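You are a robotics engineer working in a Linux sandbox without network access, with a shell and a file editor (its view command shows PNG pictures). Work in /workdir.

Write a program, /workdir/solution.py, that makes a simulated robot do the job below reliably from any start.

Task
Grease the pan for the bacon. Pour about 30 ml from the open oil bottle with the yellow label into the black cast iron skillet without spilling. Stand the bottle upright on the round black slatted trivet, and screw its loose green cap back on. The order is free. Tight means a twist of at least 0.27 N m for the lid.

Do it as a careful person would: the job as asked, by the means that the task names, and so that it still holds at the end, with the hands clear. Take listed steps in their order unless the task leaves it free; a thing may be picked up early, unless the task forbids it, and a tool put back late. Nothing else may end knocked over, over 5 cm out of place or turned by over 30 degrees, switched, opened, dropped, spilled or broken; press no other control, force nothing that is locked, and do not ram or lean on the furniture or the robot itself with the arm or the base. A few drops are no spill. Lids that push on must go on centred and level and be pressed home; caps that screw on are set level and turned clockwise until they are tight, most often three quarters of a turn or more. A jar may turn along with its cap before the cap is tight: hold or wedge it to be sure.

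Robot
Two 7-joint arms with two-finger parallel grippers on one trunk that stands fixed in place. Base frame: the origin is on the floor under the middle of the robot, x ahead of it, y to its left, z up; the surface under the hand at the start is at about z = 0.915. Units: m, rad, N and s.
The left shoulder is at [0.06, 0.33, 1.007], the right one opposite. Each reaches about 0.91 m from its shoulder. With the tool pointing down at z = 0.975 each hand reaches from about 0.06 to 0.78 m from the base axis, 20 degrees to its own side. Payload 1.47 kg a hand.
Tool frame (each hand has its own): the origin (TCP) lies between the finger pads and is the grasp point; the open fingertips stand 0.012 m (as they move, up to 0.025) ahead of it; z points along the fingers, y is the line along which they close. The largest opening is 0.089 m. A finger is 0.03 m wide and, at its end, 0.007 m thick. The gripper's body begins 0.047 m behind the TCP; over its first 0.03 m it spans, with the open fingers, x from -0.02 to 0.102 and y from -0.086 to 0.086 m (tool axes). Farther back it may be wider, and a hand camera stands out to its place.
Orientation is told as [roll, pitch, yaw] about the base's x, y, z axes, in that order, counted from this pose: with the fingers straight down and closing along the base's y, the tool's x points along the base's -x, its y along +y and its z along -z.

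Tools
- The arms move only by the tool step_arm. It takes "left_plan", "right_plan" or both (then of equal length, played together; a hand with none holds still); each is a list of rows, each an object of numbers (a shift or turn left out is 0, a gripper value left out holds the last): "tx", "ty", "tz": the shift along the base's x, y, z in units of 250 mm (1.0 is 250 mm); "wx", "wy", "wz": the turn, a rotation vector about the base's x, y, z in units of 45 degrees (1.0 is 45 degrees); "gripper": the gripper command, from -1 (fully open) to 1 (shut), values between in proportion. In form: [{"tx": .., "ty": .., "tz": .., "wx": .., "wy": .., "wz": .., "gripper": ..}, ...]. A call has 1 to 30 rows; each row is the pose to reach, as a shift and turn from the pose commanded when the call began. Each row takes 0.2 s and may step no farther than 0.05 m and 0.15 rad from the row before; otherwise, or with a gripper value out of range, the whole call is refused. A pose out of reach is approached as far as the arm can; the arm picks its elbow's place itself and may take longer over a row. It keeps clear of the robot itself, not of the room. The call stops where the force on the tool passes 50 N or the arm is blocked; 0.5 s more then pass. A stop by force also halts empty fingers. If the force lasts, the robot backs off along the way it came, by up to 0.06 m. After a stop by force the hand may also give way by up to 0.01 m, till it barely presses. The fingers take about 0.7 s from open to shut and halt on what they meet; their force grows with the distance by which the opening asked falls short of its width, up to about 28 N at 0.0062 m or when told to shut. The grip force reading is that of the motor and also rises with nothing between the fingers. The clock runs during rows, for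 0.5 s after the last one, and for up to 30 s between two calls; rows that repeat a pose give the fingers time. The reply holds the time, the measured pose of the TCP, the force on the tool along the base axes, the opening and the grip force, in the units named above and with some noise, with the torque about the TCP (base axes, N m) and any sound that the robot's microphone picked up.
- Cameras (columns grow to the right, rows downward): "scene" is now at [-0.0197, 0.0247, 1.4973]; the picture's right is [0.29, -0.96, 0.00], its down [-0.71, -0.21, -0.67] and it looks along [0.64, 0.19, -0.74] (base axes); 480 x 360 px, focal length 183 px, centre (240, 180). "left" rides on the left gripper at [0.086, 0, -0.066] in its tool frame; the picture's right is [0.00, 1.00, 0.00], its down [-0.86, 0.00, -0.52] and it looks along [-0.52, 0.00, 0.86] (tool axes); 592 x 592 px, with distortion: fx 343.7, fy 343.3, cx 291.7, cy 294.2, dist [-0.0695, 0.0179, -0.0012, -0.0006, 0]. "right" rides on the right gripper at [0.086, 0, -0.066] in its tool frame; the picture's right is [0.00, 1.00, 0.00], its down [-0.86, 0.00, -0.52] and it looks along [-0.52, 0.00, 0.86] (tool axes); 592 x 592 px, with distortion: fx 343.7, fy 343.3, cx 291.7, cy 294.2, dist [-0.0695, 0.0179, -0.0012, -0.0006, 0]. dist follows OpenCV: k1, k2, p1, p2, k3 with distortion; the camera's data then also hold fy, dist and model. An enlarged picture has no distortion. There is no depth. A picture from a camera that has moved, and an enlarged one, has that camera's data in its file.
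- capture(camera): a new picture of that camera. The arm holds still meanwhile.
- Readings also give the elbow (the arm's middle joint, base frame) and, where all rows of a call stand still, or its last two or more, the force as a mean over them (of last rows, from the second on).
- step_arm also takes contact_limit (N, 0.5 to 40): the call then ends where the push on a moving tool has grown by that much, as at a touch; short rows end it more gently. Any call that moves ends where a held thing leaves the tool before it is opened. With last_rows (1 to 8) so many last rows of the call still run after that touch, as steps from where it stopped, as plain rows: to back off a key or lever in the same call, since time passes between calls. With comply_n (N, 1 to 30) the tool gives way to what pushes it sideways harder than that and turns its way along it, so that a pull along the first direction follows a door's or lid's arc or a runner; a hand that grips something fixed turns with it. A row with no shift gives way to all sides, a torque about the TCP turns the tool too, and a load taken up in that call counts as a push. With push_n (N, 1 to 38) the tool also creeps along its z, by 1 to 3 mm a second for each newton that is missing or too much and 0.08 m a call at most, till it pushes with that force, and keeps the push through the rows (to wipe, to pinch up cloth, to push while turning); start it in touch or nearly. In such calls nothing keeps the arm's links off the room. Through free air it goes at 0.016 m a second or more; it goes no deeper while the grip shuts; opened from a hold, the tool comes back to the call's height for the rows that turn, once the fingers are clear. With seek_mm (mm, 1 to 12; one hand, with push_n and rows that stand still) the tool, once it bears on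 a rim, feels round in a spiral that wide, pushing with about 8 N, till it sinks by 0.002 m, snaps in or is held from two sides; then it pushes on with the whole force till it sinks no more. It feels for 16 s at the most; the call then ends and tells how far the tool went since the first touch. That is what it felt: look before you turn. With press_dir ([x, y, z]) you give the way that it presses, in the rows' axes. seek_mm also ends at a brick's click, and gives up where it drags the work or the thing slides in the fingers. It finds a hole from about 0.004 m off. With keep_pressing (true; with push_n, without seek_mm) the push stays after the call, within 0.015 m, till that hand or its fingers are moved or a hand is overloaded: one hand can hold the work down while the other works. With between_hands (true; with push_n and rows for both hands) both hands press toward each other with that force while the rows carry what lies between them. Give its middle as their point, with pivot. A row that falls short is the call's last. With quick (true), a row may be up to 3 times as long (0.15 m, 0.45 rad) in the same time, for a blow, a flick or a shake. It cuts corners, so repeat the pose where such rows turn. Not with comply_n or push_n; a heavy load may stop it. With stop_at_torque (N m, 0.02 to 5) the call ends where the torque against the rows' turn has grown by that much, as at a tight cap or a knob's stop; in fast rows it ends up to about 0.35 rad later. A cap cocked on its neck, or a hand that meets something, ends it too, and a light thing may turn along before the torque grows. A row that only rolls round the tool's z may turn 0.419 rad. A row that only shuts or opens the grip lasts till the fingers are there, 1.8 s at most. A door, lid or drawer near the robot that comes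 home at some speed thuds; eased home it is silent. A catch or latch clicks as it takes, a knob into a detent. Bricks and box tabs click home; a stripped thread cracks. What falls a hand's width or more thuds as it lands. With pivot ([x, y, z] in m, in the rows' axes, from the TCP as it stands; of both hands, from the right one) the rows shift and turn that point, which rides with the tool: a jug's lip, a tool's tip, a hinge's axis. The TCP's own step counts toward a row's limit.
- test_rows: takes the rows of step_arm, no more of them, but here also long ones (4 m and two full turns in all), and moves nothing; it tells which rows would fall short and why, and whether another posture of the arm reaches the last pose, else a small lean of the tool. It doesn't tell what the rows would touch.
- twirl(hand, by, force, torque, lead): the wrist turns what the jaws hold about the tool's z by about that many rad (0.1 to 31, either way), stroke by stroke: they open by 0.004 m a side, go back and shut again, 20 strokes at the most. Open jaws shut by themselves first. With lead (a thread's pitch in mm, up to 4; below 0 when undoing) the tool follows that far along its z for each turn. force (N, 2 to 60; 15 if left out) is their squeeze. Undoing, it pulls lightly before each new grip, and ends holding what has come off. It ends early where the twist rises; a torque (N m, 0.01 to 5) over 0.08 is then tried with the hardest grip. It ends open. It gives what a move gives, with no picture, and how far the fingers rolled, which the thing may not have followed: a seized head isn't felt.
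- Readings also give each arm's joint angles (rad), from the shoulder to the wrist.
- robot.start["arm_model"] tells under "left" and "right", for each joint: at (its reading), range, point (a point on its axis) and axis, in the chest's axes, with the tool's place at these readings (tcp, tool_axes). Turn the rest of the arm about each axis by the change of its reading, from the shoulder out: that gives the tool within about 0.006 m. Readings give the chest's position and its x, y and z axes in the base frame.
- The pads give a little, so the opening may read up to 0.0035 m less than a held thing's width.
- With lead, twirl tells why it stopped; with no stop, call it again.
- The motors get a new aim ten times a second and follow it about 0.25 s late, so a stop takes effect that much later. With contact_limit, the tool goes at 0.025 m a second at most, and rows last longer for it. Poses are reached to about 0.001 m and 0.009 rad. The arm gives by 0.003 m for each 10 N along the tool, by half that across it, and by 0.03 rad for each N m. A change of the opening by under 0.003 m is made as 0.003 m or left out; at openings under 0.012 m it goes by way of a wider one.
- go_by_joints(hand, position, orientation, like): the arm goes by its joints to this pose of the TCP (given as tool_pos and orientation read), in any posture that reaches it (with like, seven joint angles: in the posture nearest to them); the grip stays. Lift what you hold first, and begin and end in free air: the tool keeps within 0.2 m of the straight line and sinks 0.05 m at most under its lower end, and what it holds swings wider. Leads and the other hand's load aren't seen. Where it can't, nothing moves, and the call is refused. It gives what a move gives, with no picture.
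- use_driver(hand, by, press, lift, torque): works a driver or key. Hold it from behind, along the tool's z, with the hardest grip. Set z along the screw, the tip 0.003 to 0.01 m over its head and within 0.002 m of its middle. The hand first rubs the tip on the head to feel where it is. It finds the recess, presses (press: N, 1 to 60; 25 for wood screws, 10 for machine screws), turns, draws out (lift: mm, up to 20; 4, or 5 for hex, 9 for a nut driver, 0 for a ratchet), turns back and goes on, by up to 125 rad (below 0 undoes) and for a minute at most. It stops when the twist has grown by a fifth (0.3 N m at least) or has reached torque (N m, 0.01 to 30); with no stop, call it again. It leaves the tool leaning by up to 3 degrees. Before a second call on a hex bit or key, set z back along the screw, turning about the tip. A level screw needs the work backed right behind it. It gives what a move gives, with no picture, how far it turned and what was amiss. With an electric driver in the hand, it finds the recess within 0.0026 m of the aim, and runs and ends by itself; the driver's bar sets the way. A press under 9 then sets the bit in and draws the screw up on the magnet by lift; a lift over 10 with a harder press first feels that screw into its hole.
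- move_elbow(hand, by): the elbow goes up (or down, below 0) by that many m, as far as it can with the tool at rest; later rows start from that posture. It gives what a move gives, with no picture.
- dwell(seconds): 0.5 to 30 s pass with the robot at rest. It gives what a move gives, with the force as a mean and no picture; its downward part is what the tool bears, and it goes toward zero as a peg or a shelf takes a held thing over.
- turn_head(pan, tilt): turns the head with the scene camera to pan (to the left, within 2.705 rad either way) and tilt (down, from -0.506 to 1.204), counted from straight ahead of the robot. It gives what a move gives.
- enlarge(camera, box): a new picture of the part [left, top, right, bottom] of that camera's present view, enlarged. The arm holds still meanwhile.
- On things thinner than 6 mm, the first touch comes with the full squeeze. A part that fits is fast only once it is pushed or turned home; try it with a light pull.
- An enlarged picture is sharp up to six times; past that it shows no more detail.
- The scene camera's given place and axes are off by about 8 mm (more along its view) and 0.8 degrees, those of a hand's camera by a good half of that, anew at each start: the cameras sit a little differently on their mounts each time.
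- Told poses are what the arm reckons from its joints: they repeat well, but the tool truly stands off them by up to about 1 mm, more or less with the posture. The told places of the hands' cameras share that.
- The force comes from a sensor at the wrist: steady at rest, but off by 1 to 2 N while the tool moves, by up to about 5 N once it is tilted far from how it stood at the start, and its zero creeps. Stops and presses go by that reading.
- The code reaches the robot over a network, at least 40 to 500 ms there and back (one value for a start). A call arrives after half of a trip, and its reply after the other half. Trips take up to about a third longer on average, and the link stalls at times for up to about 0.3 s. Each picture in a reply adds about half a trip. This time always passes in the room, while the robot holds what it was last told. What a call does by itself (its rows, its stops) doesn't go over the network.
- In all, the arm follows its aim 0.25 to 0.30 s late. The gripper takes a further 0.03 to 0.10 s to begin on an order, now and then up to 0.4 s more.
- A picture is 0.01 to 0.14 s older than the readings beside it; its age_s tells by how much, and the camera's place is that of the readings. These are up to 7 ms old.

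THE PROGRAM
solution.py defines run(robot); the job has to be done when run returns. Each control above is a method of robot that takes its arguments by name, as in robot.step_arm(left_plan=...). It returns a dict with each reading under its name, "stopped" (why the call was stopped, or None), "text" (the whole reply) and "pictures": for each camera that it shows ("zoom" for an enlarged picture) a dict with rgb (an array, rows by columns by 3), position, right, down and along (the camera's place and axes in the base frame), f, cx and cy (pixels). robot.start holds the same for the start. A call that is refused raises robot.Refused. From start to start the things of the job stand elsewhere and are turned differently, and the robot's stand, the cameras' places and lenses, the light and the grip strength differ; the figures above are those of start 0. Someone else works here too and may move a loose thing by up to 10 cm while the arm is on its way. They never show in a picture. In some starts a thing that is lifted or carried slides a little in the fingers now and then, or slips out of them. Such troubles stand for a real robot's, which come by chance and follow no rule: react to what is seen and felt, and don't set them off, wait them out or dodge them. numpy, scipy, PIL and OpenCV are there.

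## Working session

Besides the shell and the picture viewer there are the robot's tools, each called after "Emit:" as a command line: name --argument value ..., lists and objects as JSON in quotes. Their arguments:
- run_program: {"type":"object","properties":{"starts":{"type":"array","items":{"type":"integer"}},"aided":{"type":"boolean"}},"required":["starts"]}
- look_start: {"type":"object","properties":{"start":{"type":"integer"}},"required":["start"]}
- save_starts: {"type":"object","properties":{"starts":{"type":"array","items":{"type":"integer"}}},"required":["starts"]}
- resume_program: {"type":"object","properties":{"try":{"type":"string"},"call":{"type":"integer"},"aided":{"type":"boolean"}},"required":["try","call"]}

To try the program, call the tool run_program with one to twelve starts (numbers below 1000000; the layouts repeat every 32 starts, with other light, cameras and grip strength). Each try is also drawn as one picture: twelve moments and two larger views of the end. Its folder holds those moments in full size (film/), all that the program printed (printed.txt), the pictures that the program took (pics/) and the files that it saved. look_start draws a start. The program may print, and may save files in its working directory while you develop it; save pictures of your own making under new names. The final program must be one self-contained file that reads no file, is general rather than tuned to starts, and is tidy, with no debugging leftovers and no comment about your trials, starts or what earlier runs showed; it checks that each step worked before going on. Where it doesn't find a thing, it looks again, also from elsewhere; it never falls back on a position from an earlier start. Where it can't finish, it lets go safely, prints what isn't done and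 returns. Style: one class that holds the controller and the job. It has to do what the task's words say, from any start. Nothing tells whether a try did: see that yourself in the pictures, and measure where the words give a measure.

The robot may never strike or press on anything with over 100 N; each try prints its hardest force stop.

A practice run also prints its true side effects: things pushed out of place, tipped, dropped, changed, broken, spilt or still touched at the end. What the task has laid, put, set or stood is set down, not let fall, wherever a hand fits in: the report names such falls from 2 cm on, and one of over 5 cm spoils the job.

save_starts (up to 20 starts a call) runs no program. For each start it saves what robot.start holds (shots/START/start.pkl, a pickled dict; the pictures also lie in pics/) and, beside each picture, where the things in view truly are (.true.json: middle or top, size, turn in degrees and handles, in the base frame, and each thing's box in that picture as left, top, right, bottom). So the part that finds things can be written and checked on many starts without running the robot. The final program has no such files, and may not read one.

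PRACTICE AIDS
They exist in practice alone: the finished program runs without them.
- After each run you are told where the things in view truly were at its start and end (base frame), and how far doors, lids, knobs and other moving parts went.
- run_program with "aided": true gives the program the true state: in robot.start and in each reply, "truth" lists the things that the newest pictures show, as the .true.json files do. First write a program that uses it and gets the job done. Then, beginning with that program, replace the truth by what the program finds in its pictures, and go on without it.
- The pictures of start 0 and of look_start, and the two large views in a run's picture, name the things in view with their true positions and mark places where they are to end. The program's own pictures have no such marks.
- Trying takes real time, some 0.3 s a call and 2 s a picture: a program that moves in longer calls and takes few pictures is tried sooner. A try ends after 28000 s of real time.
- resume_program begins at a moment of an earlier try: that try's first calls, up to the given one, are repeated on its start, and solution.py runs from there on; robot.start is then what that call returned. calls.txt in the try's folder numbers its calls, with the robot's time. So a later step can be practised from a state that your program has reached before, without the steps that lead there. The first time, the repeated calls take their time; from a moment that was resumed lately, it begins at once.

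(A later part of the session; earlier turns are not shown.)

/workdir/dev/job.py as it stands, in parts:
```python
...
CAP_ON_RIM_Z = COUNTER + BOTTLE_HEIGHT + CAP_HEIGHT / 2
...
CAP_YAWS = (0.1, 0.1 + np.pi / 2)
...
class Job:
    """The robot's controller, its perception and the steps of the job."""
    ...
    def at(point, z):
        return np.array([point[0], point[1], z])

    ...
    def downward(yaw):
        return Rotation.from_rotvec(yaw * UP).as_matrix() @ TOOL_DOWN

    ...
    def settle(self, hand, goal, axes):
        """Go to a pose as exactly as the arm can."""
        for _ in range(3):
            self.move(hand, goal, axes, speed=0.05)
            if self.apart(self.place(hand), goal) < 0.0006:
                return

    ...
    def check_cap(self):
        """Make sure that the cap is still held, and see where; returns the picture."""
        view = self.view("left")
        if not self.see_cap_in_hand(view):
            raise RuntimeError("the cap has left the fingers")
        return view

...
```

```bash
cd /workdir; sed -n 760,1100p dev/job.py
```

```text
                steeper = added / OIL_ML_PER_DEGREE + boost
                seconds = float(np.clip(0.9 * (TARGET_ML - self.poured_ml) / (flow + 5 * boost) - 0.2, 0.2, 2.0))
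            else:
                steeper, seconds = 1.0, 1.0
        return abs(self.poured_ml - TARGET_ML) < 6

    def pour(self):
        if self.poured_ml > TARGET_ML - 4:
            return self.poured_ml < TARGET_ML + 6
        pan = self.find_pan()
        self.rest_left()
        self.take_bottle()
        # The fuller the bottle, the sooner the oil reaches its mouth.
        onset = np.radians(np.clip(84.3 - 2.8 * (self.weight(1.0) - 6.44), 70, 88))
        yaw = self.pouring_yaw(pan)
        self.carry(self.pouring_place(pan, yaw), yaw)
        if self.slide() > 0.03:
            raise RuntimeError("the bottle has slid too far to pour from it")
        pan = self.watch_pan(pan)
        place = self.pouring_place(pan, yaw)
        self.move("right", self.at(place, self.place("right")[2]), self.sideways(yaw, 0.5), spin=0.3)
        self.move("right", place, self.sideways(yaw, onset - np.radians(7)), spin=0.25)
        enough = self.meter_oil(self.aim(pan, yaw), yaw, onset + np.radians(10))
        self.stand_upright()
        self.rest_left()
        return enough

    # ---------------------------------------------------------------- the cap

    def see_cap_in_hand(self, view):
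        """Note how far under the TCP the held cap's middle now is; False if the fingers do not hold it."""
        place, axes = self.place("left"), self.axes("left")
        cap = self.fit_cap(view, place + 0.012 * axes[:, 2], [0, 0.004, 0.02], axes @ TOOL_DOWN)
        if cap is None or not 0.03 < self.state["left_width"] < 0.042:
            return False
        self.cap_depth = (cap - place) @ axes[:, 2] - 0.001
        return True

    def check_cap(self):
        """Make sure that the cap is still held, and see where; returns the picture."""
        view = self.view("left")
        if not self.see_cap_in_hand(view):
            raise RuntimeError("the cap has left the fingers")
        return view

    def grip_cap(self, cap, axes, z):
        """Come down on the cap, looking again on the way, and shut the fingers; True if they hold it."""
        self.grip("left", FULL_OPENING)
        for height in (1.11, 0.985, 0.985):
            self.move("left", self.at(cap, height), axes, within=0.03)
            before, cap = cap, self.fit_loose_cap(self.view("left"), cap, [0.12, 0.12, 0])
            if cap is None or self.apart(cap, before) > 0.04:
                return False
            if height < 1 and self.apart(cap, before) < 0.008:
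                self.grip("left", 0.062)
                if not self.glide("left", self.at(cap, z), axes, speed=0.03, contact_limit=6):
                    self.cap_held = self.grip("left", 0.0) > 0.012
                break
        return self.cap_held

    def centre_cap(self):
        """Grip the lying cap again at right angles, which centres it; returns whether it is upright, None if lost."""
        width, middle = self.state["left_width"], self.at(self.place("left"), CAP_GRIP_Z)
        self.grip("left", 0.056)
        self.settle("left", middle, self.downward(CAP_YAWS[1]))
        if 0.012 < min(width, self.grip("left", 0.0)) < 0.03:
            return False
        view = self.view("left")
        if not self.see_cap_in_hand(view):
            return None
        # Upside down it shows its hollow, which is much darker than its outer wall.
        top = self.place("left") + (CAP_HEIGHT / 2 - self.cap_depth - 0.001) * UP
        far = CAP_YAWS[1] + 0.6 * HALF_CIRCLE
        bands = (np.r_[self.arc(0.006, 0.0, far), self.arc(0.009, 0.0, far)],
                 np.r_[self.arc(-CAP_RADIUS, -0.006, far), self.arc(-CAP_RADIUS, -0.01, far)])
        face, wall = (np.median(self.sample(view, self.smooth(view, 1.0)[..., 0], top + band[None])) for band in bands)
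        return bool(self.cap_depth > 0.011 and wall + 4 < 2.1 * (face + 4))

    def lower_cap(self, spot, axes=None):
        """Carry the held cap to a spot and down on to the counter there."""
        far = self.apart(self.place("left"), spot) > 0.06
        self.rise("left", 1.13 if far else 0.96, speed=0.08)
        for z in (1.13, 0.96) if far else (0.96,):
            self.move("left", self.at(spot, z), axes, within=0.03)
        self.glide("left", self.at(spot, CAP_GRIP_Z - 0.005), speed=0.02, contact_limit=3)

    def put_cap_down(self, spot):
        """Set the cap down on the counter, if the hand holds it, and open the fingers."""
        if self.cap_held and self.state["left_width"] > 0.012:
            self.lower_cap(spot)
        self.grip("left", FULL_OPENING)
        self.cap_held = False

    def tip_cap(self, spot):
        """Give the held cap a quarter turn towards upright by laying the hand over, and leave it at `spot`."""
        yaw = CAP_YAWS[1] - np.pi
        before, after = (self.sideways(yaw, pitch=np.radians(slant - 90)) for slant in (-25, 65))
        self.lower_cap(spot, self.downward(CAP_YAWS[0] if self.state["left_width"] < 0.03 else CAP_YAWS[1]))
        place = self.at(self.place("left"), COUNTER + 0.029) + 0.007 * self.sideways(yaw)[:, 2]
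        self.grip("left", 0.056)
        self.settle("left", place, before)
        self.grip("left", 0.0)
        self.move("left", place + 0.02 * UP, speed=0.04)
        self.move("left", place + 0.02 * UP, after, spin=0.3)
        self.glide("left", self.at(place, COUNTER + 0.02), speed=0.006, contact_limit=2.5)
        self.grip("left", self.state["left_width"] + 0.006)
        self.cap_held = False

    def take_cap(self):
        """Lift the cap upright, centred and well up between the fingers, however it lies."""
        for attempt in range(12):
            self.rest_left()
            cap, counter = self.find_cap(), [self.look(0.0)]
            dx, dy = cap[:2] - SHOULDER["left"]
            if np.hypot(dx, dy) > 0.635:
                # With the fingers slanting outwards the hand reaches farther, and can fetch the cap nearer.
                if self.grip_cap(cap, self.sideways(np.arctan2(dy, dx), pitch=np.radians(-50)), COUNTER + 0.03):
                    self.put_cap_down(self.find_free_spot(counter, TIPPING_SPOT, 0.15, cap))
            elif self.grip_cap(cap, self.downward(CAP_YAWS[0]), CAP_GRIP_Z):
                upright = self.centre_cap()
                if upright:
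                    self.glide("left", self.at(self.place("left"), 0.98), speed=0.05)
                    if self.see_cap_in_hand(self.view("left")) and self.cap_depth < 0.021 + 0.0005 * attempt:
                        return
                elif upright is not None:
                    self.tip_cap(self.find_free_spot(counter, TIPPING_SPOT, 0.27, cap))
            self.put_cap_down(self.place("left"))
        raise RuntimeError("the cap could not be picked up")

    def locate_neck(self):
        """The neck's place under the held cap. Two looks at right angles cancel the camera's error."""
        near, seen, turns = self.place("right"), [], []
        for yaw in reversed(CAP_YAWS):
            axes = self.downward(yaw)
            self.move("left", self.at(near, CAP_ON_RIM_Z + self.cap_depth + 0.03), axes)
            near = self.fit_standing_neck(self.check_cap(), near, 0.022)
            if near is None:
                raise RuntimeError("the bottle's neck is not seen under the cap")
            seen.append(near[:2])
            turns.append(axes[:2, :2])
        return seen[1] - turns[1] @ np.linalg.solve(turns[0] - turns[1], seen[0] - seen[1])

    def cap_is_seated(self):
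        self.check_cap()
        return self.place("left")[2] - self.cap_depth < CAP_ON_RIM_Z - 0.006

    def seat_cap(self, neck):
        """Lower the cap over the neck, feeling round for the way in if it lands on the rim; True if it is on."""
        axes = self.downward(CAP_YAWS[0])
        self.settle("left", self.at(neck, CAP_ON_RIM_Z + self.cap_depth + 0.008), axes)
        self.check_cap()
        if not self.glide("left", self.at(neck, CAP_ON_RIM_Z + self.cap_depth - 0.02), speed=0.01, contact_limit=5):
            return False
        if self.cap_is_seated():
            return True
        self.rows("left", [(NOUGHT, NOUGHT)] * 3, push_n=6, seek_mm=4)
        return self.cap_is_seated()

    def tighten_cap(self, neck, least_turn):
        """Grip the seated cap anew and turn it clockwise; True if it gets tight, and not before `least_turn`."""
        self.grip("left", 0.046)
        self.cap_held, self.capped = False, True
        self.settle("left", self.at(neck, CAP_TURN_Z), self.downward(CAP_YAWS[0]))
        turned = 0.0
        for _ in range(2):
            reply = self.call("twirl", hand="left", by=10.0, force=20, torque=TIGHT_TWIST, lead=3)
            turned += abs(reply["fingers rolled"])
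            if reply["stopped"]:
                return "torque asked" in reply["stopped"] and turned >= least_turn
        return False

    def take_cap_off(self):
        self.call("twirl", hand="left", by=-7.0, force=40, lead=-3)
        self.grip("left", 0.0)
        if self.glide("left", self.place("left") + 0.04 * UP, speed=0.02, contact_limit=6):
            raise RuntimeError("the cap is stuck on the neck")
        self.cap_held, self.capped = True, False
        self.check_cap()

    def cap_bottle(self):
        if self.capped:
            return False
        if not self.bottle_held:
            self.take_bottle()
        self.carry(RIGHT_WAIT)
        spot = self.find_free_spot(self.views(), cap=self.find_cap())
        self.take_cap()
        self.rise("left", 1.13)
        self.move("left", self.at(spot, 1.25) + [-0.02, 0.17, 0.0], within=0.02)
        self.carry(spot)
        self.set_down(COUNTER)
        # Pressed on to the counter, the bottle stands plumb and does not rock under the cap.
        if not (self.grip_anew() and self.lower_until(-10.0)):
            raise RuntimeError("the bottle could not be held down for capping")
        for least_turn in (2.0, 2.0, 0.0, 0.0):
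            neck = self.locate_neck()
            if not self.seat_cap(neck):
                self.rise("left", self.place("left")[2] + 0.03, speed=0.03)
            elif self.tighten_cap(neck, least_turn):
                self.grip("left", FULL_OPENING)
                self.rest_left()
                return self.see_neck(self.place("right"))[0] is not None
            else:
                self.take_cap_off()
                self.rest_left()
        raise RuntimeError("the cap could not be screwed on")

    # ---------------------------------------------------------------- the trivet

    def is_over_trivet(self, within):
        """Look at the trivet past the held bottle and note where it now is; True if the bottle is over its middle."""
        self.face(self.trivet)
        seen = self.fit_trivet(self.view("scene"), self.trivet, [0.128, 0.128, 0], 0.22)
        self.trivet = seen if seen is not None and self.apart(seen, self.trivet) < 0.06 else None
        return self.trivet is not None and self.apart(self.trivet, self.place("right")) < within

    def put_bottle_away(self):
        if not self.bottle_held or self.place("right")[2] < CARRY_Z - 0.05:
            self.take_bottle()
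        for attempt in range(6):
            if self.trivet is None:
                self.rest_right()
                self.trivet = self.find_trivet()
            self.carry(self.trivet)
            if self.is_over_trivet(0.007 + 0.003 * attempt):
                self.set_down(TRIVET_TOP)
                if self.is_over_trivet(0.025):
                    break
        else:
            raise RuntimeError("the bottle could not be centred on the trivet")
        self.release_bottle()
        self.rest_right()
        neck, _ = self.see_neck(self.trivet, TRIVET_TOP)
        if neck is None:
            # The resting fingers may hide the cap from the head.
            self.glide("right", self.place("right") + 0.06 * UP)
            neck, _ = self.see_neck(self.trivet, TRIVET_TOP)
        return neck is not None and self.apart(neck, self.trivet) < 0.04

    # ---------------------------------------------------------------- the whole job

    def clear_bottle(self):
        """Take the right hand, with the bottle if it holds it, out of the left hand's way."""
        if self.bottle_held and self.check_hold():
            self.carry(RIGHT_WAIT)
        else:
            self.rest_right()

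    def return_cap(self):
        if self.cap_held:
            self.rest_left()
            self.guarded(self.clear_bottle)
            self.put_cap_down(self.find_free_spot(self.views()))
        self.grip("left", FULL_OPENING)

    def return_bottle(self):
        self.clear_bottle()
        if self.bottle_held:
            self.carry(self.find_free_spot(self.views()))
            self.set_down(COUNTER)
            self.release_bottle()

    def guarded(self, step):
        """Run a step; returns what it returns, or None after reporting what broke it off."""
        try:
            return step()
        except (RuntimeError, self.robot.Refused) as trouble:
            print("Trouble:", trouble)
            return None

    def let_go(self):
        """Set what the hands hold down on bare counter, and take both hands out of the way."""
        for _ in range(3):
            for step in (self.stand_upright, self.return_cap, self.rest_left, self.return_bottle, self.rest_right):
                self.guarded(step)
            if not (self.bottle_held or self.cap_held):
                return

    def persist(self, step):
        """Do a part of the job, anew each time that it is broken off; True if it got done."""
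        for _ in range(6):
            done = self.guarded(step)
            if done:
                return True
            if done is not None:
                break
            if self.cap_held and self.state["left_width"] < 0.012:
                self.cap_held = False
                self.guarded(self.rest_left)
            else:
                self.let_go()
        self.let_go()
        return False

    def run(self):
        parts = {"pour the oil": self.pour, "screw the cap on": self.cap_bottle,
                 "stand the bottle on the trivet": self.put_bottle_away}
        self.guarded(self.get_ready)
        not_done = [name for name, step in parts.items() if not self.persist(step)]
        print(f"About {self.poured_ml:.0f} ml of oil are in the skillet.")
        print("Not done: " + ", ".join(not_done) + "." if not_done else "All done.")


def run(robot):
    with warnings.catch_warnings():
        warnings.filterwarnings("ignore", message="Gimbal lock")
        Job(robot).run()
```

```bash
cd /workdir; ls runs/037_start18; cat dev/harness.py; cat dev/exp_move.py; sed -n 160,215p runs/037_start18/calls.txt | cut -c1-220
```

```text
calls.txt
film
film.png
level0.pkl
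level1.pkl
pics
printed.txt
solution.py
trace.txt
v001.pkl
v002.pkl
v003.pkl
v004.pkl
v005.pkl
v006.pkl
v007.pkl
v008.pkl
v009.pkl
v010.pkl
v011.pkl
v012.pkl
v013.pkl
v014.pkl
v015.pkl
v016.pkl
v017.pkl
v018.pkl
v019.pkl
v020.pkl
v021.pkl
v022.pkl
v023.pkl
v024.pkl
v025.pkl
v026.pkl
v027.pkl
v028.pkl
v029.pkl
v030.pkl
v031.pkl
v032.pkl
v033.pkl
v034.pkl
v035.pkl
v036.pkl
v037.pkl
v038.pkl
v039.pkl
v040.pkl
v041.pkl
v042.pkl
v043.pkl
v044.pkl
v045.pkl
v046.pkl
v047.pkl
v048.pkl
v049.pkl
v050.pkl
v051.pkl
v052.pkl
v053.pkl
v054.pkl
v055.pkl
v056.pkl
v057.pkl
v058.pkl
v059.pkl
v060.pkl
v061.pkl
v062.pkl
v063.pkl
v064.pkl
v065.pkl
v066.pkl
v067.pkl
v068.pkl
v069.pkl
v070.pkl
v071.pkl
v072.pkl
v073.pkl
v074.pkl
v075.pkl
v076.pkl
v077.pkl
v078.pkl
v079.pkl


# ---- development harness
import pickle as _pk, traceback as _tb
np.set_printoptions(precision=4, suppress=True, linewidth=200)
_LOG = open('trace.txt', 'w')
def _fmt(x):
    if isinstance(x, dict): return '<view %s>' % x.get('n')
    if isinstance(x, np.ndarray): return str(np.round(x, 4).tolist()) if x.size <= 3 else '<arr>'
    if isinstance(x, (tuple, list)): return '(' + ','.join(_fmt(i) for i in x) + ')'
    if callable(x): return (x.__qualname__.split('.') + ['f'])[1]
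    if isinstance(x, (float, np.floating)): return '%.4g' % x
    return str(x)[:70]
_D = [0]
def _log(s, *a): _LOG.write('%6.1f %s%s\n' % (s.state['time_s'], ' ' * _D[0], ' '.join(map(str, a)))); _LOG.flush()
def _trace(name, static=False):
    f = getattr(Job, name)
    def g(s, *a, **k):
        _D[0] += 1
        try: r = f(*a, **k) if static else f(s, *a, **k)
        finally: _D[0] -= 1
        _log(s, name, _fmt(a[:1] if name == 'search' else a), '->', _fmt(r)); return r
    setattr(Job, name, g)
for _n in [n for n, f in vars(Job).items() if callable(f) and not isinstance(f, staticmethod) and n not in ('__init__', 'run', 'call', 'place', 'axes', 'stance', 'greenness', 'neck_height', 'slide', 'right_yaw', 'fit_standing_neck', 'search', 'look', 'guarded', 'rows', 'move', 'view', 'sample', 'balanced', 'neck_model', 'foot_under_hand', 'tilt', 'views', 'close_up', 'floor_tint', 'fit_neck', 'glide', 'turn_head', 'calibrate_hand_camera', 'pouring_place', 'rise', 'see_neck', 'settle', 'fit_cap', 'check_cap')]: _trace(_n)
_search = Job.search
def _s(s, score, centre, spans, step, least, axes=np.eye(3)):
    p = _search(s, score, centre, spans, step, -1e9, axes); v = float(score(p[None])[0])
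    _log(s, ' search', _fmt(score), _fmt(p), '%.2f' % v, '' if v > least else 'LOW')
    return p if v > least else None
Job.search = _s
_tb_, _su = Job.watch_pan, Job.stand_upright
def _lvl(s, tag):
    o = s.robot.r.capture(camera='right'); v = o['pictures']['right']
    _pk.dump(dict(pic={k: x for k, x in v.items() if k != 'rgb'}, png=cv2.imencode('.png', v['rgb'])[1], truth=o.get('truth'), mount=s.mount['right'], st={k: x for k, x in s.state.items() if k not in ('pictures', 'truth', 'text', 'arm_model')}), open(tag + '.pkl', 'wb')); s.robot.n += 1
def _wp(s, pan):
    r = _tb_(s, pan)
    if s.bottle_held and s.tilt() < 0.1 and s.poured_ml == 0: _lvl(s, 'level0')
    return r
_pour = Job.pour
def _p(s):
    r = _pour(s); _lvl(s, 'level1'); return r
Job.watch_pan, Job.pour = _wp, _p
_view, _call = Job.view, Job.call
_N = [0]; _MEM = {}; _C = [0]
def _truth(s, T):
    for t in T or []:
        n = t['name'].split()[-1]
        if n in ('bottle', 'lid', 'trivet', 'skillet', 'mill') and 'centre' in t:
            key = (t['centre'], t.get('yaw'), t.get('tilt')); old = _MEM.get(n)
            if old is None or np.abs(np.subtract(old[0], key[0])).max() > 0.0015 or old[2] != key[2]:
                _MEM[n] = key; h = 'left' if n == 'lid' else 'right'; p, R = s.place(h), s.axes(h); rel = (np.array(t['centre']) - p) @ R
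                _log(s, 'TRUE', n, *key, ('in hand %s' % _fmt(rel)) if np.linalg.norm(rel) < 0.1 else '')
def _v(s, camera, box=None):
    v = _view(s, camera, box); _N[0] += 1; v['n'] = _N[0]
    _pk.dump(dict(pic={k: x for k, x in v.items() if k != 'rgb'}, png=cv2.imencode('.png', v['rgb'])[1], truth=s.robot.truth, camera=camera, st={k: x for k, x in s.state.items() if k not in ('pictures', 'truth', 'text', 'arm_model')}), open('v%03d.pkl' % _N[0], 'wb'))
    _truth(s, s.robot.truth); return v
def _c(s, control, **k):
    o = _call(s, control, **k)
    extra = [l for l in o['text'].split('\n') if not l.startswith(('right_', 'left_', 'chest', 'head', 'time', 'left joints', 'right joints'))]
    if o['stopped'] or extra: _log(s, 'CALL', s.robot.n, control, _fmt(s.place('right')), _fmt(s.place('left')), str(extra or o['stopped'])[:330])
    return o
Job.view, Job.call = _v, _c
class _Proxy:
    def __init__(s, r): s.r = r; s.start = r.start; s.Refused = r.Refused; s.truth = None; s.n = 0
    def __getattr__(s, name):
        def f(**k):
            s.n += 1; o = getattr(s.r, name)(**k)
            if name in ('capture', 'enlarge'): s.truth = o.get('truth')
            return o
        return f
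_run = run
def run(robot):
    try: _run(_Proxy(robot))
    except Exception: _tb.print_exc()

# first estimate of each thing is shifted, as if it had been moved after it was seen
def _shifted(name, size):
    f = getattr(Job, name); n = [0]
    def g(s, *a, **k):
        r = f(s, *a, **k); n[0] += 1
        if n[0] == (2 if name == 'find_cap' else 1):
            ang = np.random.default_rng(int(abs(r[0]) * 1e5)).uniform(0, 6.28)
            r = r + size * np.array([np.cos(ang), np.sin(ang), 0]); _log(s, 'SHIFTED', name, _fmt(r))
        return r
    setattr(Job, name, g)
for _n in ('find_bottle', 'find_cap', 'find_pan', 'find_trivet'): _shifted(_n, 0.09)
_tight = Job.tighten_cap; _T = [0]
def _t(s, neck, least):
    r = _tight(s, neck, least); _T[0] += 1
    return r and _T[0] > 1
Job.tighten_cap = _t
160 285.0 s step_arm
161 285.4 s enlarge
162 286.9 s step_arm
163 288.2 s dwell
164 290.1 s step_arm
165 291.5 s dwell
166 292.9 s step_arm
167 294.3 s dwell
168 295.6 s step_arm
169 297.0 s dwell
170 300.2 s step_arm
171 300.6 s capture
172 305.4 s step_arm
173 305.9 s capture
174 307.6 s step_arm
175 308.0 s capture
176 310.9 s step_arm
177 311.3 s capture
178 318.8 s step_arm
179 319.1 s capture
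180 322.1 s step_arm
181 323.5 s step_arm
182 324.8 s step_arm
183 326.2 s step_arm
184 361.6 s twirl
185 393.2 s twirl
186 395.0 s step_arm
187 398.2 s step_arm
188 398.6 s capture
189 400.1 s step_arm
190 403.1 s step_arm
191 409.5 s go_by_joints
192 413.0 s step_arm
193 413.4 s capture
194 418.2 s step_arm
195 418.5 s capture
196 420.4 s step_arm
197 420.9 s capture
198 423.6 s step_arm
199 423.9 s capture
200 432.3 s step_arm
201 432.7 s capture
202 434.9 s step_arm
203 436.2 s step_arm
204 471.5 s twirl
205 473.7 s step_arm
206 475.2 s step_arm
207 478.1 s step_arm
208 481.8 s go_by_joints
209 482.2 s enlarge
210 485.7 s step_arm
211 487.2 s turn_head
212 487.5 s capture
213 488.1 s enlarge
214 491.5 s step_arm
215 493.2 s turn_head
```

```bash
cd /workdir; grep -n -i "crack" runs/037_start18/*.txt | cut -c1-600; tail -n 90 runs/037_start18/trace.txt | cut -c1-330 | head -60
```

```text
runs/037_start18/trace.txt:296: 432.3    CALL 200 step_arm [0.4122, 0.0986, 1.0181] [0.4119, 0.103, 1.1916] ['the left tool went since the first touch: [0.0009, 0.003, -0.0114]', 'heard: crack', 'stopped in row 3 (left hand): it sank and bears again, or is held from two sides; the commanded pose is now the measured one']
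 398.2    see_cap_in_hand (<view 61>) -> True
 398.2   take_cap_off () -> None
 409.5    change_posture (left,[0.28, 0.42, 1.34],<arr>,(0,-0.4,0,1.4,0,2,-2)) -> None
 409.5   rest_left () -> None
 413.0    TRUE lid [0.413, 0.098, 1.241] 45.0 0 in hand [-0.0, -0.0006, 0.0062]
 413.0      search fit_cap [0.4121, 0.0979, 1.2408] 0.83 
 413.0    see_cap_in_hand (<view 62>) -> True
 413.0      search fit_ring [0.409, 0.1027, 1.1695] 0.32 
 413.0    fit_ring (<view 62>,[0.4125, 0.0986, 1.1695],(0.022,0.022,0),<arr>) -> [0.409, 0.1027, 1.1695]
 418.2    TRUE lid [0.41, 0.103, 1.227] -45.0 0 in hand [-0.0008, 0.0001, 0.0059]
 418.2      search fit_cap [0.4092, 0.1031, 1.2257] 0.83 
 418.2    see_cap_in_hand (<view 63>) -> True
 418.2      search fit_ring [0.4139, 0.1022, 1.1695] 0.81 
 418.2    fit_ring (<view 63>,[0.409, 0.1027, 1.1695],(0.022,0.022,0),<arr>) -> [0.4139, 0.1022, 1.1695]
 418.2   locate_neck () -> [0.4112, 0.1]
 420.4    TRUE lid [0.411, 0.1, 1.205] -45.0 0 in hand [-0.0002, -0.0004, 0.0063]
 420.4      search fit_cap [0.4107, 0.1008, 1.2037] 0.86 
 420.4    see_cap_in_hand (<view 64>) -> True
 423.6    CALL 198 step_arm [0.4125, 0.0986, 1.0181] [0.4112, 0.1002, 1.203] ["stopped in row 8 (left hand): the force on the tool changed by as much as was asked; the commanded pose now lies on the row's line, as far along as the tool got"]
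 423.6     TRUE lid [0.411, 0.1, 1.197] -45.0 0 in hand [0.0002, -0.0002, 0.006]
 423.6       search fit_cap [0.4112, 0.1005, 1.1956] 0.87 
 423.6     see_cap_in_hand (<view 65>) -> True
 423.6    cap_is_seated () -> False
 432.3    CALL 200 step_arm [0.4122, 0.0986, 1.0181] [0.4119, 0.103, 1.1916] ['the left tool went since the first touch: [0.0009, 0.003, -0.0114]', 'heard: crack', 'stopped in row 3 (left hand): it sank and bears again, or is held from two sides; the commanded pose is now the measured one']
 432.3     TRUE lid [0.412, 0.103, 1.186] -45.0 0 in hand [-0.0001, 0.0, 0.0056]
 432.3       search fit_cap [0.4119, 0.1031, 1.183] 0.71 
 432.3     see_cap_in_hand (<view 66>) -> True
 432.3    cap_is_seated () -> True
 432.3   seat_cap ([0.4112, 0.1]) -> True
 434.9    grip (left,0.046) -> 0.0455
 471.5    CALL 204 twirl [0.4122, 0.0986, 1.018] [0.4112, 0.1025, 1.2016] ['fingers rolled: 4.206', 'strokes: 4', 'stopped: the twist at the wrist rose to the torque asked for']
 471.5   tighten_cap ([0.4112, 0.1],2) -> True
 473.7   grip (left,0.0887) -> 0.0887
 481.8    change_posture (left,[0.28, 0.42, 1.34],<arr>,(0,-0.4,0,1.4,0,2,-2)) -> None
 481.8   rest_left () -> None
 481.8   face ([0.4121, 0.0983, 1.1695]) -> None
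 481.8   TRUE lid [0.412, 0.102, 1.183] 47.0 0 
 481.8    search fit_cap [0.4158, 0.1028, 1.1795] 0.93 
 481.8  cap_bottle () -> True
 481.8 persist (<locals>) -> True
 487.2     face ([0.4122, 0.099, 1.2847]) -> None
 487.2     TRUE bottle [0.412, 0.102, 1.183] -104.0 0 in hand [0.0331, -0.0007, 0.0037]
 487.2     TRUE lid [0.413, 0.103, 1.314] 47.0 0 
 487.2      search fit_cap [0.4129, 0.1032, 1.3136] 0.91 
 487.2    check_hold () -> True
 487.2   take_bottle () -> None
 493.2     face ([0.3916, -0.1415, 1.2982]) -> None
 493.2     TRUE bottle [0.391, -0.144, 1.183] -96.0 1 in hand [0.0331, -0.0006, 0.0037]
 493.2     TRUE lid [0.391, -0.142, 1.314] 55.0 1 
 493.2      search fit_cap [0.3917, -0.1401, 1.3133] 0.93 
 493.2    check_hold () -> True
 493.2   carry ([0.3913, -0.1474, 0.928]) -> None
 496.1    face ([0.3913, -0.1474, 0.928]) -> None
 496.1      search fit_trivet [0.3673, -0.2339, 0.928] 0.89 
 496.1    fit_trivet (<view 72>,[0.3913, -0.1474, 0.928],(0.128,0.128,0),0.22) -> [0.3673, -0.2339, 0.928]
 496.1   is_over_trivet (0.007) -> False
 501.3   rest_right () -> None
 502.8    TRUE bottle [0.441, -0.256, 1.353] -111.0 1 in hand [0.0335, -0.0006, 0.0042]
 502.8    TRUE lid [0.442, -0.254, 1.484] 41.0 1 
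 502.8      search fit_trivet [0.3655, -0.2325, 0.928] 0.97 
```

```bash
cd /workdir; cat > dev/exp_crack_a.py <<'EOF'
def show(tag, o):
    print(tag, {k: o[k] for k in ('left_tool_pos','left_width','left_gripper_force','left_wrist_force','right_tool_pos','right_width','right_gripper_force','right_wrist_force','right_ft_torque') if k in o})
    print('   ', [l for l in o['text'].split('\n') if not l.startswith(('right_', 'left_', 'chest', 'head', 'time'))])
def run(robot):
    show('start', robot.start)
    show('seek', robot.step_arm(left_plan=[{'tx': 0.0}] * 3, push_n=6, seek_mm=4))
    show('dwell', robot.dwell(seconds=1))
    robot.enlarge(camera='scene', box=[180, 60, 340, 180])
    robot.capture(camera='right')
EOF
cp dev/exp_crack_a.py solution.py
```

```text
(no output)
```

Emit:
resume_program --try "037_start18" --call 199 --aided true

```text
start 18: the program ran to its end; ended at 436 s after 4 calls; force stops 0; side effects: oil is still touched; oil/cap is still touched; picture: runs/038_start18/film.png
truly, at the start (base frame, m): sunflower oil bottle middle [0.475, 0.059, 1.051], turned -134.0 degrees; cast iron skillet middle [0.822, -0.05, 0.954], turned 39.0 degrees; trivet top [0.37, -0.232, 0.933], turned -114.0 degrees; trivet middle [0.37, -0.232, 0.924], turned -114.0 degrees; lid middle [0.36, -0.03, 0.924], turned -90.0 degrees; pepper mill middle [0.4, 0.4, 1.005], turned -90.0 degrees
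truly, at the end (base frame, m): sunflower oil bottle middle [0.413, 0.102, 1.052], turned -105.0 degrees; cast iron skillet middle [0.822, -0.05, 0.954], turned 39.0 degrees; lid middle [0.413, 0.102, 1.186], turned -45.0 degrees; pepper mill middle [0.4, 0.4, 1.005], turned -90.0 degrees; trivet middle [0.37, -0.232, 0.924], turned -114.0 degrees
truly, parts that move: disposer button slides from 0 (shut) to 6 (open) mm: -0 at the start, -0 to -0 on the way, -0 at the end; soap spout collar turns from 0 (shut) to 60 (open) degrees: 0 at the start, 0 to 0 on the way, 0 at the end; soap pump slides from 0 (shut) to 14 (open) mm: -0 at the start, -0 to -0 on the way, -0 at the end
start {'left_tool_pos': [0.4111, 0.1003, 1.2031], 'left_width': 0.036, 'left_gripper_force': 27.2, 'left_wrist_force': [-0.1, 0.4, 0.5], 'right_tool_pos': [0.4124, 0.0987, 1.0179], 'right_width': 0.0667, 'right_gripper_force': 25.1, 'right_wrist_force': [0.0, 1.5, -0.6], 'right_ft_torque': [0.06, -0.16, -0.15]}
    ['taken']
seek {'left_tool_pos': [0.4129, 0.1024, 1.1915], 'left_width': 0.036, 'left_gripper_force': 27.7, 'left_wrist_force': [-0.8, -0.2, -0.1], 'right_tool_pos': [0.4125, 0.0985, 1.0178], 'right_width': 0.0667, 'right_gripper_force': 24.5, 'right_wrist_force': [-1.0, 1.0, -0.6], 'right_ft_torque': [0.06, 0.04, -0.21]}
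    ["left joints allow a turn about the tool's z of: [0.524, -5.585]", 'the left tool went since the first touch: [0.0017, 0.0025, -0.0114]', 'stopped in row 3 (left hand): it sank and bears again, or is held from two sides; the commanded pose is now the measured one']
dwell {'left_tool_pos': [0.4129, 0.1024, 1.1915], 'left_width': 0.036, 'left_gripper_force': 28.0, 'left_wrist_force': [-0.9, -0.2, -0.2], 'right_tool_pos': [0.4125, 0.0985, 1.0178], 'right_width': 0.0667, 'right_gripper_force': 24.9, 'right_wrist_force': [-0.8, 1.2, -0.7], 'right_ft_torque': [0.1, 0.08, -0.16]}
    []
```

```bash
cd /workdir; cat > dev/exp_crack_b.py <<'EOF'
import numpy as np
S = {}
def call(robot, name, **k):
    o = getattr(robot, name)(**k); S.update(o); return o
def extra(o): return [l[:70] for l in o['text'].split('\n') if not l.startswith(('right_', 'left_', 'chest', 'head', 'time', 'left joints', 'right joints'))]
def glide(robot, goal, speed, **opt):
    d = np.array(goal) - S['left_tool_pos']; n = int(min(30, max(2, np.ceil(np.linalg.norm(d) / speed / 0.2))))
    t = np.linspace(0, 1, n + 1)[1:]
    return call(robot, 'step_arm', left_plan=[dict(zip(('tx', 'ty', 'tz'), (s * d / 0.25).tolist())) for s in (3 - 2 * t) * t * t], **opt)
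def run(robot):
    S.update(robot.start)
    top = S['left_tool_pos'][2]
    neck = np.array([0.4125, 0.1025])
    for i in range(24):
        a = i * 2.4; off = (0.003 if i % 2 else 0.004) * np.array([np.cos(a), np.sin(a)])
        glide(robot, [*S['left_tool_pos'][:2], top + 0.008], 0.03)
        glide(robot, [*(neck + off), top + 0.008], 0.03)
        o = glide(robot, [*(neck + off), top - 0.02], 0.01, contact_limit=5)
        z0 = S['left_tool_pos'][2]
        o = call(robot, 'step_arm', left_plan=[{'tx': 0.0}] * 3, push_n=6, seek_mm=4)
        print(i, off.round(4), 'z0', z0, '->', S['left_tool_pos'], 'w', S['left_width'], S['right_width'], 'F', S['left_wrist_force'], S['right_wrist_force'], [e for e in extra(o) if 'heard' in e or 'force' in e])
        if 'crack' in o['text']: break
EOF
cp dev/exp_crack_b.py solution.py
```

```text
(no output)
```

Emit:
resume_program --try "037_start18" --call 199 --aided true

```text
start 18: the program ran to its end; ended at 893 s after 96 calls; force stops 0; side effects: oil is still touched; oil/cap is still touched; picture: runs/039_start18/film.png
truly, at the start (base frame, m): sunflower oil bottle middle [0.475, 0.059, 1.051], turned -134.0 degrees; cast iron skillet middle [0.822, -0.05, 0.954], turned 39.0 degrees; trivet top [0.37, -0.232, 0.933], turned -114.0 degrees; trivet middle [0.37, -0.232, 0.924], turned -114.0 degrees; lid middle [0.36, -0.03, 0.924], turned -90.0 degrees; pepper mill middle [0.4, 0.4, 1.005], turned -90.0 degrees
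truly, at the end (base frame, m): sunflower oil bottle middle [0.41, 0.093, 1.052], turned -105.0 degrees; cast iron skillet middle [0.822, -0.05, 0.954], turned 39.0 degrees; lid middle [0.411, 0.099, 1.207], turned -46.0 degrees; pepper mill middle [0.4, 0.4, 1.005], turned -90.0 degrees; trivet middle [0.37, -0.232, 0.924], turned -114.0 degrees
67 F [0.7, 1.0, 1.1] [-2.0, 1.1, -0.2] []
2 [ 0.0003 -0.004 ] z0 1.2032 -> [0.4126, 0.1004, 1.1917] w 0.036 0.0667 F [-0.8, -0.2, 0.2] [-1.0, 0.5, -0.1] []
3 [0.0018 0.0024] z0 1.2118 -> [0.4117, 0.1026, 1.2028] w 0.036 0.0667 F [-0.4, 0.0, 0.2] [-0.9, 1.0, -0.3] []
4 [-0.0039 -0.0007] z0 1.2032 -> [0.4082, 0.0998, 1.1915] w 0.036 0.0667 F [1.2, 0.2, -0.1] [-1.4, 1.7, 0.4] []
5 [ 0.0025 -0.0016] z0 1.2031 -> [0.4122, 0.0977, 1.1918] w 0.036 0.0667 F [-0.5, -0.3, 0.0] [-0.7, 0.2, -0.5] []
6 [-0.001   0.0039] z0 1.2126 -> [0.4101, 0.1063, 1.2126] w 0.036 0.0679 F [1.5, 0.9, 5.5] [-2.8, 0.8, 0.2] []
7 [-0.0014 -0.0027] z0 1.213 -> [0.4089, 0.1001, 1.2125] w 0.036 0.0679 F [1.1, 0.7, 5.6] [-3.0, 1.4, -0.2] []
8 [0.0038 0.0014] z0 1.2128 -> [0.4146, 0.1029, 1.213] w 0.036 0.0679 F [0.2, 1.6, 5.4] [-3.1, 0.6, 0.0] []
9 [-0.0028  0.0011] z0 1.2126 -> [0.4088, 0.1025, 1.2126] w 0.036 0.0679 F [1.6, 1.7, 6.4] [-2.5, 0.2, 0.4] []
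10 [ 0.0017 -0.0036] z0 1.2129 -> [0.4128, 0.0987, 1.2126] w 0.036 0.0679 F [0.7, -0.3, 5.4] [-2.7, 2.6, 0.1] []
11 [0.0009 0.0029] z0 1.2127 -> [0.4114, 0.105, 1.2127] w 0.036 0.0679 F [1.6, 1.1, 5.5] [-2.6, 1.4, 0.1] []
12 [-0.0035 -0.002 ] z0 1.2127 -> [0.4094, 0.1022, 1.2127] w 0.036 0.0679 F [0.9, 1.8, 6.3] [-1.7, 0.6, 0.0] []
13 [ 0.0029 -0.0006] z0 1.2128 -> [0.4134, 0.1028, 1.2128] w 0.036 0.0679 F [-0.4, 1.2, 5.0] [-1.6, 1.7, -0.1] []
14 [-0.0023  0.0033] z0 1.2125 -> [0.4099, 0.1062, 1.2125] w 0.036 0.0679 F [1.5, 2.2, 5.8] [-2.6, -0.7, 1.0] []
15 [-0.0004 -0.003 ] z0 1.2131 -> [0.4117, 0.099, 1.2125] w 0.036 0.0679 F [-0.2, -0.3, 5.2] [-1.6, 3.6, 0.4] []
16 [0.0031 0.0026] z0 1.2125 -> [0.4133, 0.1049, 1.2129] w 0.036 0.0679 F [0.5, 1.9, 5.6] [-2.4, 0.5, 0.5] []
17 [-0.003   0.0001] z0 1.2128 -> [0.4088, 0.1019, 1.2126] w 0.036 0.0679 F [0.3, 1.0, 6.7] [-0.4, 1.8, 0.6] []
18 [ 0.0028 -0.0028] z0 1.2129 -> [0.4131, 0.0998, 1.2129] w 0.036 0.0679 F [1.5, 0.2, 6.1] [-2.6, 3.2, 0.3] []
19 [-0.0001  0.003 ] z0 1.2125 -> [0.4105, 0.1052, 1.2128] w 0.036 0.0679 F [1.8, 0.6, 5.5] [-3.7, 0.3, 1.9] []
20 [-0.0026 -0.0031] z0 1.2128 -> [0.409, 0.0999, 1.2126] w 0.036 0.0679 F [0.4, 0.0, 5.0] [-1.1, 2.3, 0.1] []
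21 [0.003  0.0004] z0 1.2126 -> [0.4135, 0.1029, 1.2129] w 0.036 0.0679 F [-0.6, 1.9, 5.6] [-1.8, 0.3, -0.1] []
22 [-0.0033  0.0023] z0 1.2126 -> [0.4092, 0.103, 1.2128] w 0.036 0.0679 F [1.1, 2.1, 5.3] [-2.1, -0.9, 0.9] []
23 [ 0.0007 -0.0029] z0 1.213 -> [0.4112, 0.0992, 1.2127] w 0.036 0.0679 F [0.6, 0.3, 5.5] [-2.1, 3.1, 0.0] []
```

```bash
cd /workdir; head -5 runs/039_start18/printed.txt | cut -c1-300; grep -l "crack" runs/*/trace.txt; grep -h "since the first touch" runs/0{2[5-9],3[0-7]}*/trace.txt | wc -l; ls runs/0{2[5-9],3[0-7]}*/trace.txt | wc -l; grep -h "since the first touch" runs/0{2[5-9],3[0-7]}*/trace.txt | cut -c1-200 | head -50
```

```text
0 [0.004 0.   ] z0 1.2032 -> [0.4128, 0.1031, 1.1918] w 0.036 0.0667 F [-0.8, -0.4, 0.5] [-0.7, 1.1, -0.2] []
1 [-0.0022  0.002 ] z0 1.2029 -> [0.4106, 0.1008, 1.1918] w 0.036 0.0667 F [0.7, 1.0, 1.1] [-2.0, 1.1, -0.2] []
2 [ 0.0003 -0.004 ] z0 1.2032 -> [0.4126, 0.1004, 1.1917] w 0.036 0.0667 F [-0.8, -0.2, 0.2] [-1.0, 0.5, -0.1] []
3 [0.0018 0.0024] z0 1.2118 -> [0.4117, 0.1026, 1.2028] w 0.036 0.0667 F [-0.4, 0.0, 0.2] [-0.9, 1.0, -0.3] []
4 [-0.0039 -0.0007] z0 1.2032 -> [0.4082, 0.0998, 1.1915] w 0.036 0.0667 F [1.2, 0.2, -0.1] [-1.4, 1.7, 0.4] []
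runs/037_start18/trace.txt
35
44
 425.2    CALL 246 step_arm [0.4406, 0.1108, 1.0183] [0.4415, 0.1141, 1.2037] ['the left tool went since the first touch: [0.0, -0.0005, 0.0]']
 223.4    CALL 120 step_arm [0.4109, 0.1, 1.019] [0.4113, 0.1047, 1.2031] ['the left tool went since the first touch: [-0.0002, 0.0026, -0.0113]', 'stopped in row 3 (left hand): it sank and bears agai
 202.3    CALL 115 step_arm [0.4114, 0.0984, 1.0189] [0.4132, 0.1024, 1.2033] ['the left tool went since the first touch: [0.0021, 0.0003, -0.0114]', 'stopped in row 3 (left hand): it sank and bears a
 436.4    CALL 229 step_arm [0.4105, 0.1003, 1.0186] [0.4108, 0.0998, 1.2033] ['the left tool went since the first touch: [0.0024, 0.0008, -0.0114]', 'stopped in row 3 (left hand): it sank and bears a
 219.7    CALL 132 step_arm [0.4413, 0.0994, 1.0184] [0.4425, 0.1026, 1.1999] ['the left tool went since the first touch: [0.0015, 0.0004, -0.0114]', 'stopped in row 3 (left hand): it sank and bears a
 572.6    CALL 301 step_arm [0.4129, 0.1135, 1.0185] [0.413, 0.1137, 1.2135] ['the left tool went since the first touch: [-0.0001, -0.0002, 0.0]']
 610.2    CALL 314 step_arm [0.4126, 0.1134, 1.0185] [0.4117, 0.1131, 1.2138] ['the left tool went since the first touch: [-0.0001, -0.0002, 0.0001]']
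 646.7    CALL 326 step_arm [0.4125, 0.1132, 1.0185] [0.4125, 0.1121, 1.2143] ['the left tool went since the first touch: [0.0005, -0.0003, -0.0001]']
 681.9    CALL 337 step_arm [0.4119, 0.1128, 1.0186] [0.4116, 0.112, 1.2144] ['the left tool went since the first touch: [0.0001, -0.0006, 0.0]']
 933.9    CALL 465 step_arm [0.4129, 0.1149, 1.0185] [0.4126, 0.1145, 1.214] ['the left tool went since the first touch: [-0.0001, -0.0004, -0.0001]']
 971.1    CALL 478 step_arm [0.4129, 0.1146, 1.0185] [0.4126, 0.1128, 1.2144] ['the left tool went since the first touch: [-0.0001, -0.0004, 0.0]']
1006.0    CALL 489 step_arm [0.4126, 0.1144, 1.0186] [0.4107, 0.1118, 1.2144] ['the left tool went since the first touch: [-0.001, 0.0, 0.0001]']
1043.3    CALL 502 step_arm [0.4124, 0.1143, 1.0188] [0.4116, 0.1126, 1.2145] ['the left tool went since the first touch: [-0.0006, 0.0004, 0.0]']
 297.5    CALL 163 step_arm [0.4406, 0.0994, 1.0187] [0.4414, 0.1027, 1.2111] ['the left tool went since the first touch: [-0.0001, -0.0006, 0.0]']
 239.1    CALL 124 step_arm [0.4096, 0.0998, 1.0188] [0.4097, 0.101, 1.1997] ['the left tool went since the first touch: [-0.0013, 0.0015, -0.0115]', 'stopped in row 3 (left hand): it sank and bears a
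 240.4    CALL 128 step_arm [0.4092, 0.1007, 1.0174] [0.4096, 0.1041, 1.2] ['the left tool went since the first touch: [-0.0015, 0.0013, -0.0115]', 'stopped in row 3 (left hand): it sank and bears aga
 556.5    CALL 265 step_arm [0.4104, 0.0997, 1.0188] [0.4112, 0.1054, 1.2016] ['the left tool went since the first touch: [0.0018, 0.0031, -0.0114]', 'stopped in row 3 (left hand): it sank and bears a
 370.8    CALL 185 step_arm [0.4118, 0.1046, 1.019] [0.4115, 0.1019, 1.201] ['the left tool went since the first touch: [0.001, -0.0003, -0.0001]']
 549.0    CALL 268 step_arm [0.4808, 0.1502, 1.0188] [0.4819, 0.1511, 1.1969] ['the left tool went since the first touch: [0.0009, 0.0006, -0.0114]', 'stopped in row 3 (left hand): it sank and bears a
 251.7    CALL 145 step_arm [0.4107, 0.1256, 1.0169] [0.4119, 0.1306, 1.2036] ['the left tool went since the first touch: [0.0011, 0.0017, -0.0115]', 'stopped in row 3 (left hand): it sank and bears a
 223.7    CALL 137 step_arm [0.4113, 0.0986, 1.0181] [0.4111, 0.0998, 1.2016] ['the left tool went since the first touch: [0.0002, 0.0025, -0.0115]', 'stopped in row 3 (left hand): it sank and bears a
 214.6    CALL 135 step_arm [0.4098, 0.1003, 1.0184] [0.4101, 0.1015, 1.2037] ['the left tool went since the first touch: [0.0014, 0.0009, -0.0112]', 'stopped in row 3 (left hand): it sank and bears a
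 288.8    CALL 134 step_arm [0.4103, 0.0981, 1.0187] [0.4104, 0.1027, 1.2035] ['the left tool went since the first touch: [-0.0001, -0.0004, -0.0001]']
 289.1    CALL 150 step_arm [0.4104, 0.1001, 1.0186] [0.4106, 0.1044, 1.2102] ['the left tool went since the first touch: [0.0016, 0.0025, -0.0116]', 'stopped in row 3 (left hand): it sank and bears a
 215.6    CALL 123 step_arm [0.4116, 0.115, 1.0183] [0.4103, 0.1151, 1.2091] ['the left tool went since the first touch: [0.0003, 0.0022, -0.0117]', 'stopped in row 3 (left hand): it sank and bears ag
 195.2    CALL 125 step_arm [0.4177, 0.1298, 1.0182] [0.4184, 0.1316, 1.2007] ['the left tool went since the first touch: [0.001, 0.0028, -0.0113]', 'stopped in row 3 (left hand): it sank and bears ag
 206.9    CALL 143 step_arm [0.4119, 0.1261, 1.0186] [0.4134, 0.1296, 1.1975] ['the left tool went since the first touch: [0.0015, 0.0005, -0.0115]', 'stopped in row 3 (left hand): it sank and bears a
 259.5    CALL 141 step_arm [0.4407, 0.0998, 1.0188] [0.4415, 0.103, 1.2106] ['the left tool went since the first touch: [0.0004, -0.0003, 0.0]']
 204.8    CALL 147 step_arm [0.4106, 0.0984, 1.0181] [0.4119, 0.1016, 1.2039] ['the left tool went since the first touch: [0.0018, 0.0012, -0.0114]', 'stopped in row 3 (left hand): it sank and bears a
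 337.2    CALL 210 step_arm [0.4106, 0.0994, 1.0177] [0.4122, 0.104, 1.2029] ['the left tool went since the first touch: [0.0002, 0.0003, -0.0116]', 'stopped in row 3 (left hand): it sank and bears ag
 440.6    CALL 230 step_arm [0.4103, 0.0993, 1.0177] [0.4109, 0.1047, 1.2122] ['the left tool went since the first touch: [0.0008, 0.003, -0.0115]', 'stopped in row 3 (left hand): it sank and bears ag
 253.4    CALL 162 step_arm [0.4102, 0.0999, 1.0182] [0.4094, 0.1007, 1.2037] ['the left tool went since the first touch: [-0.0009, 0.0001, 0.0001]']
 356.6    CALL 183 step_arm [0.4114, 0.0992, 1.018] [0.412, 0.1008, 1.2054] ['the left tool went since the first touch: [0.0015, 0.0007, -0.0115]', 'stopped in row 3 (left hand): it sank and bears aga
 318.8    CALL 178 step_arm [0.4127, 0.0994, 1.0184] [0.4121, 0.1037, 1.196] ['the left tool went since the first touch: [0.0015, 0.0019, -0.0115]', 'stopped in row 3 (left hand): it sank and bears ag
 432.3    CALL 200 step_arm [0.4122, 0.0986, 1.0181] [0.4119, 0.103, 1.1916] ['the left tool went since the first touch: [0.0009, 0.003, -0.0114]', 'heard: crack', 'stopped in row 3 (left hand): it sa
```

```bash
cd /workdir; cp dev/job.py solution.py; sed -n 268,282p runs/037_start18/trace.txt | cut -c1-200; for f in runs/0{2[5-9],3[0-7]}*/trace.txt; do awk -v f=$f '/TRUE lid.*in hand/ {last=$0} /locate_neck/ {n=split(last,a,/[][, ]+/); d=a[n-1]; if (d+0<0.013) print f, $1, d}' $f; done
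```

```text
 361.6   tighten_cap ([0.411, 0.1014],2) -> True
 393.2    CALL 185 twirl [0.4125, 0.0988, 1.0181] [0.4127, 0.1018, 1.2109] ['fingers rolled: -5.603', 'strokes: 4', 'stopped: it has come off its thread and is still held']
 395.0    grip (left,0) -> 0.0365
 398.2    TRUE lid [0.413, 0.102, 1.23] -119.0 0 in hand [-0.0005, 0.0001, 0.0202]
 398.2      search fit_cap [0.4127, 0.1024, 1.2286] 0.90 
 398.2    see_cap_in_hand (<view 61>) -> True
 398.2   take_cap_off () -> None
 409.5    change_posture (left,[0.28, 0.42, 1.34],<arr>,(0,-0.4,0,1.4,0,2,-2)) -> None
 409.5   rest_left () -> None
 413.0    TRUE lid [0.413, 0.098, 1.241] 45.0 0 in hand [-0.0, -0.0006, 0.0062]
 413.0      search fit_cap [0.4121, 0.0979, 1.2408] 0.83 
 413.0    see_cap_in_hand (<view 62>) -> True
 413.0      search fit_ring [0.409, 0.1027, 1.1695] 0.32 
 413.0    fit_ring (<view 62>,[0.4125, 0.0986, 1.1695],(0.022,0.022,0),<arr>) -> [0.409, 0.1027, 1.1695]
 418.2    TRUE lid [0.41, 0.103, 1.227] -45.0 0 in hand [-0.0008, 0.0001, 0.0059]
runs/028_start30/trace.txt 539.8 0.0109
runs/033_start116/trace.txt 257.4 0.0075
runs/033_start22411/trace.txt 198.9 0.0116
runs/037_start18/trace.txt 418.2 0.0059
```

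```bash
cd /workdir; python - <<'EOF'
s = open('dev/job.py').read()
old = '''        self.check_cap()
        if not self.glide("left", self.at(neck, CAP_ON_RIM_Z + self.cap_depth - 0.02), speed=0.01, contact_limit=5):
'''
new = '''        self.check_cap()
        if self.cap_depth < 0.01:
            raise RuntimeError("the cap has slid so far up that the fingertips would strike the neck")
        if not self.glide("left", self.at(neck, CAP_ON_RIM_Z + self.cap_depth - 0.02), speed=0.01, contact_limit=5):
'''
assert s.count(old) == 1
open('dev/job.py', 'w').write(s.replace(old, new))
EOF
cp dev/job.py dev/job_v8.py; awk 'length>120' dev/job.py
cat > dev/exp_high.py <<'EOF'

_seat = Job.seat_cap; _SE = [0]
def _se(s, neck):
    _SE[0] += 1
    if _SE[0] == 1:
        s.settle("left", s.at(neck, CAP_ON_RIM_Z + s.cap_depth + 0.008), s.downward(CAP_YAWS[0]))
        raise RuntimeError("forced: cap too high")
    return _seat(s, neck)
Job.seat_cap = _se
EOF
cat dev/job.py dev/harness.py dev/exp_high.py > solution.py
```

```text
(no output)
```

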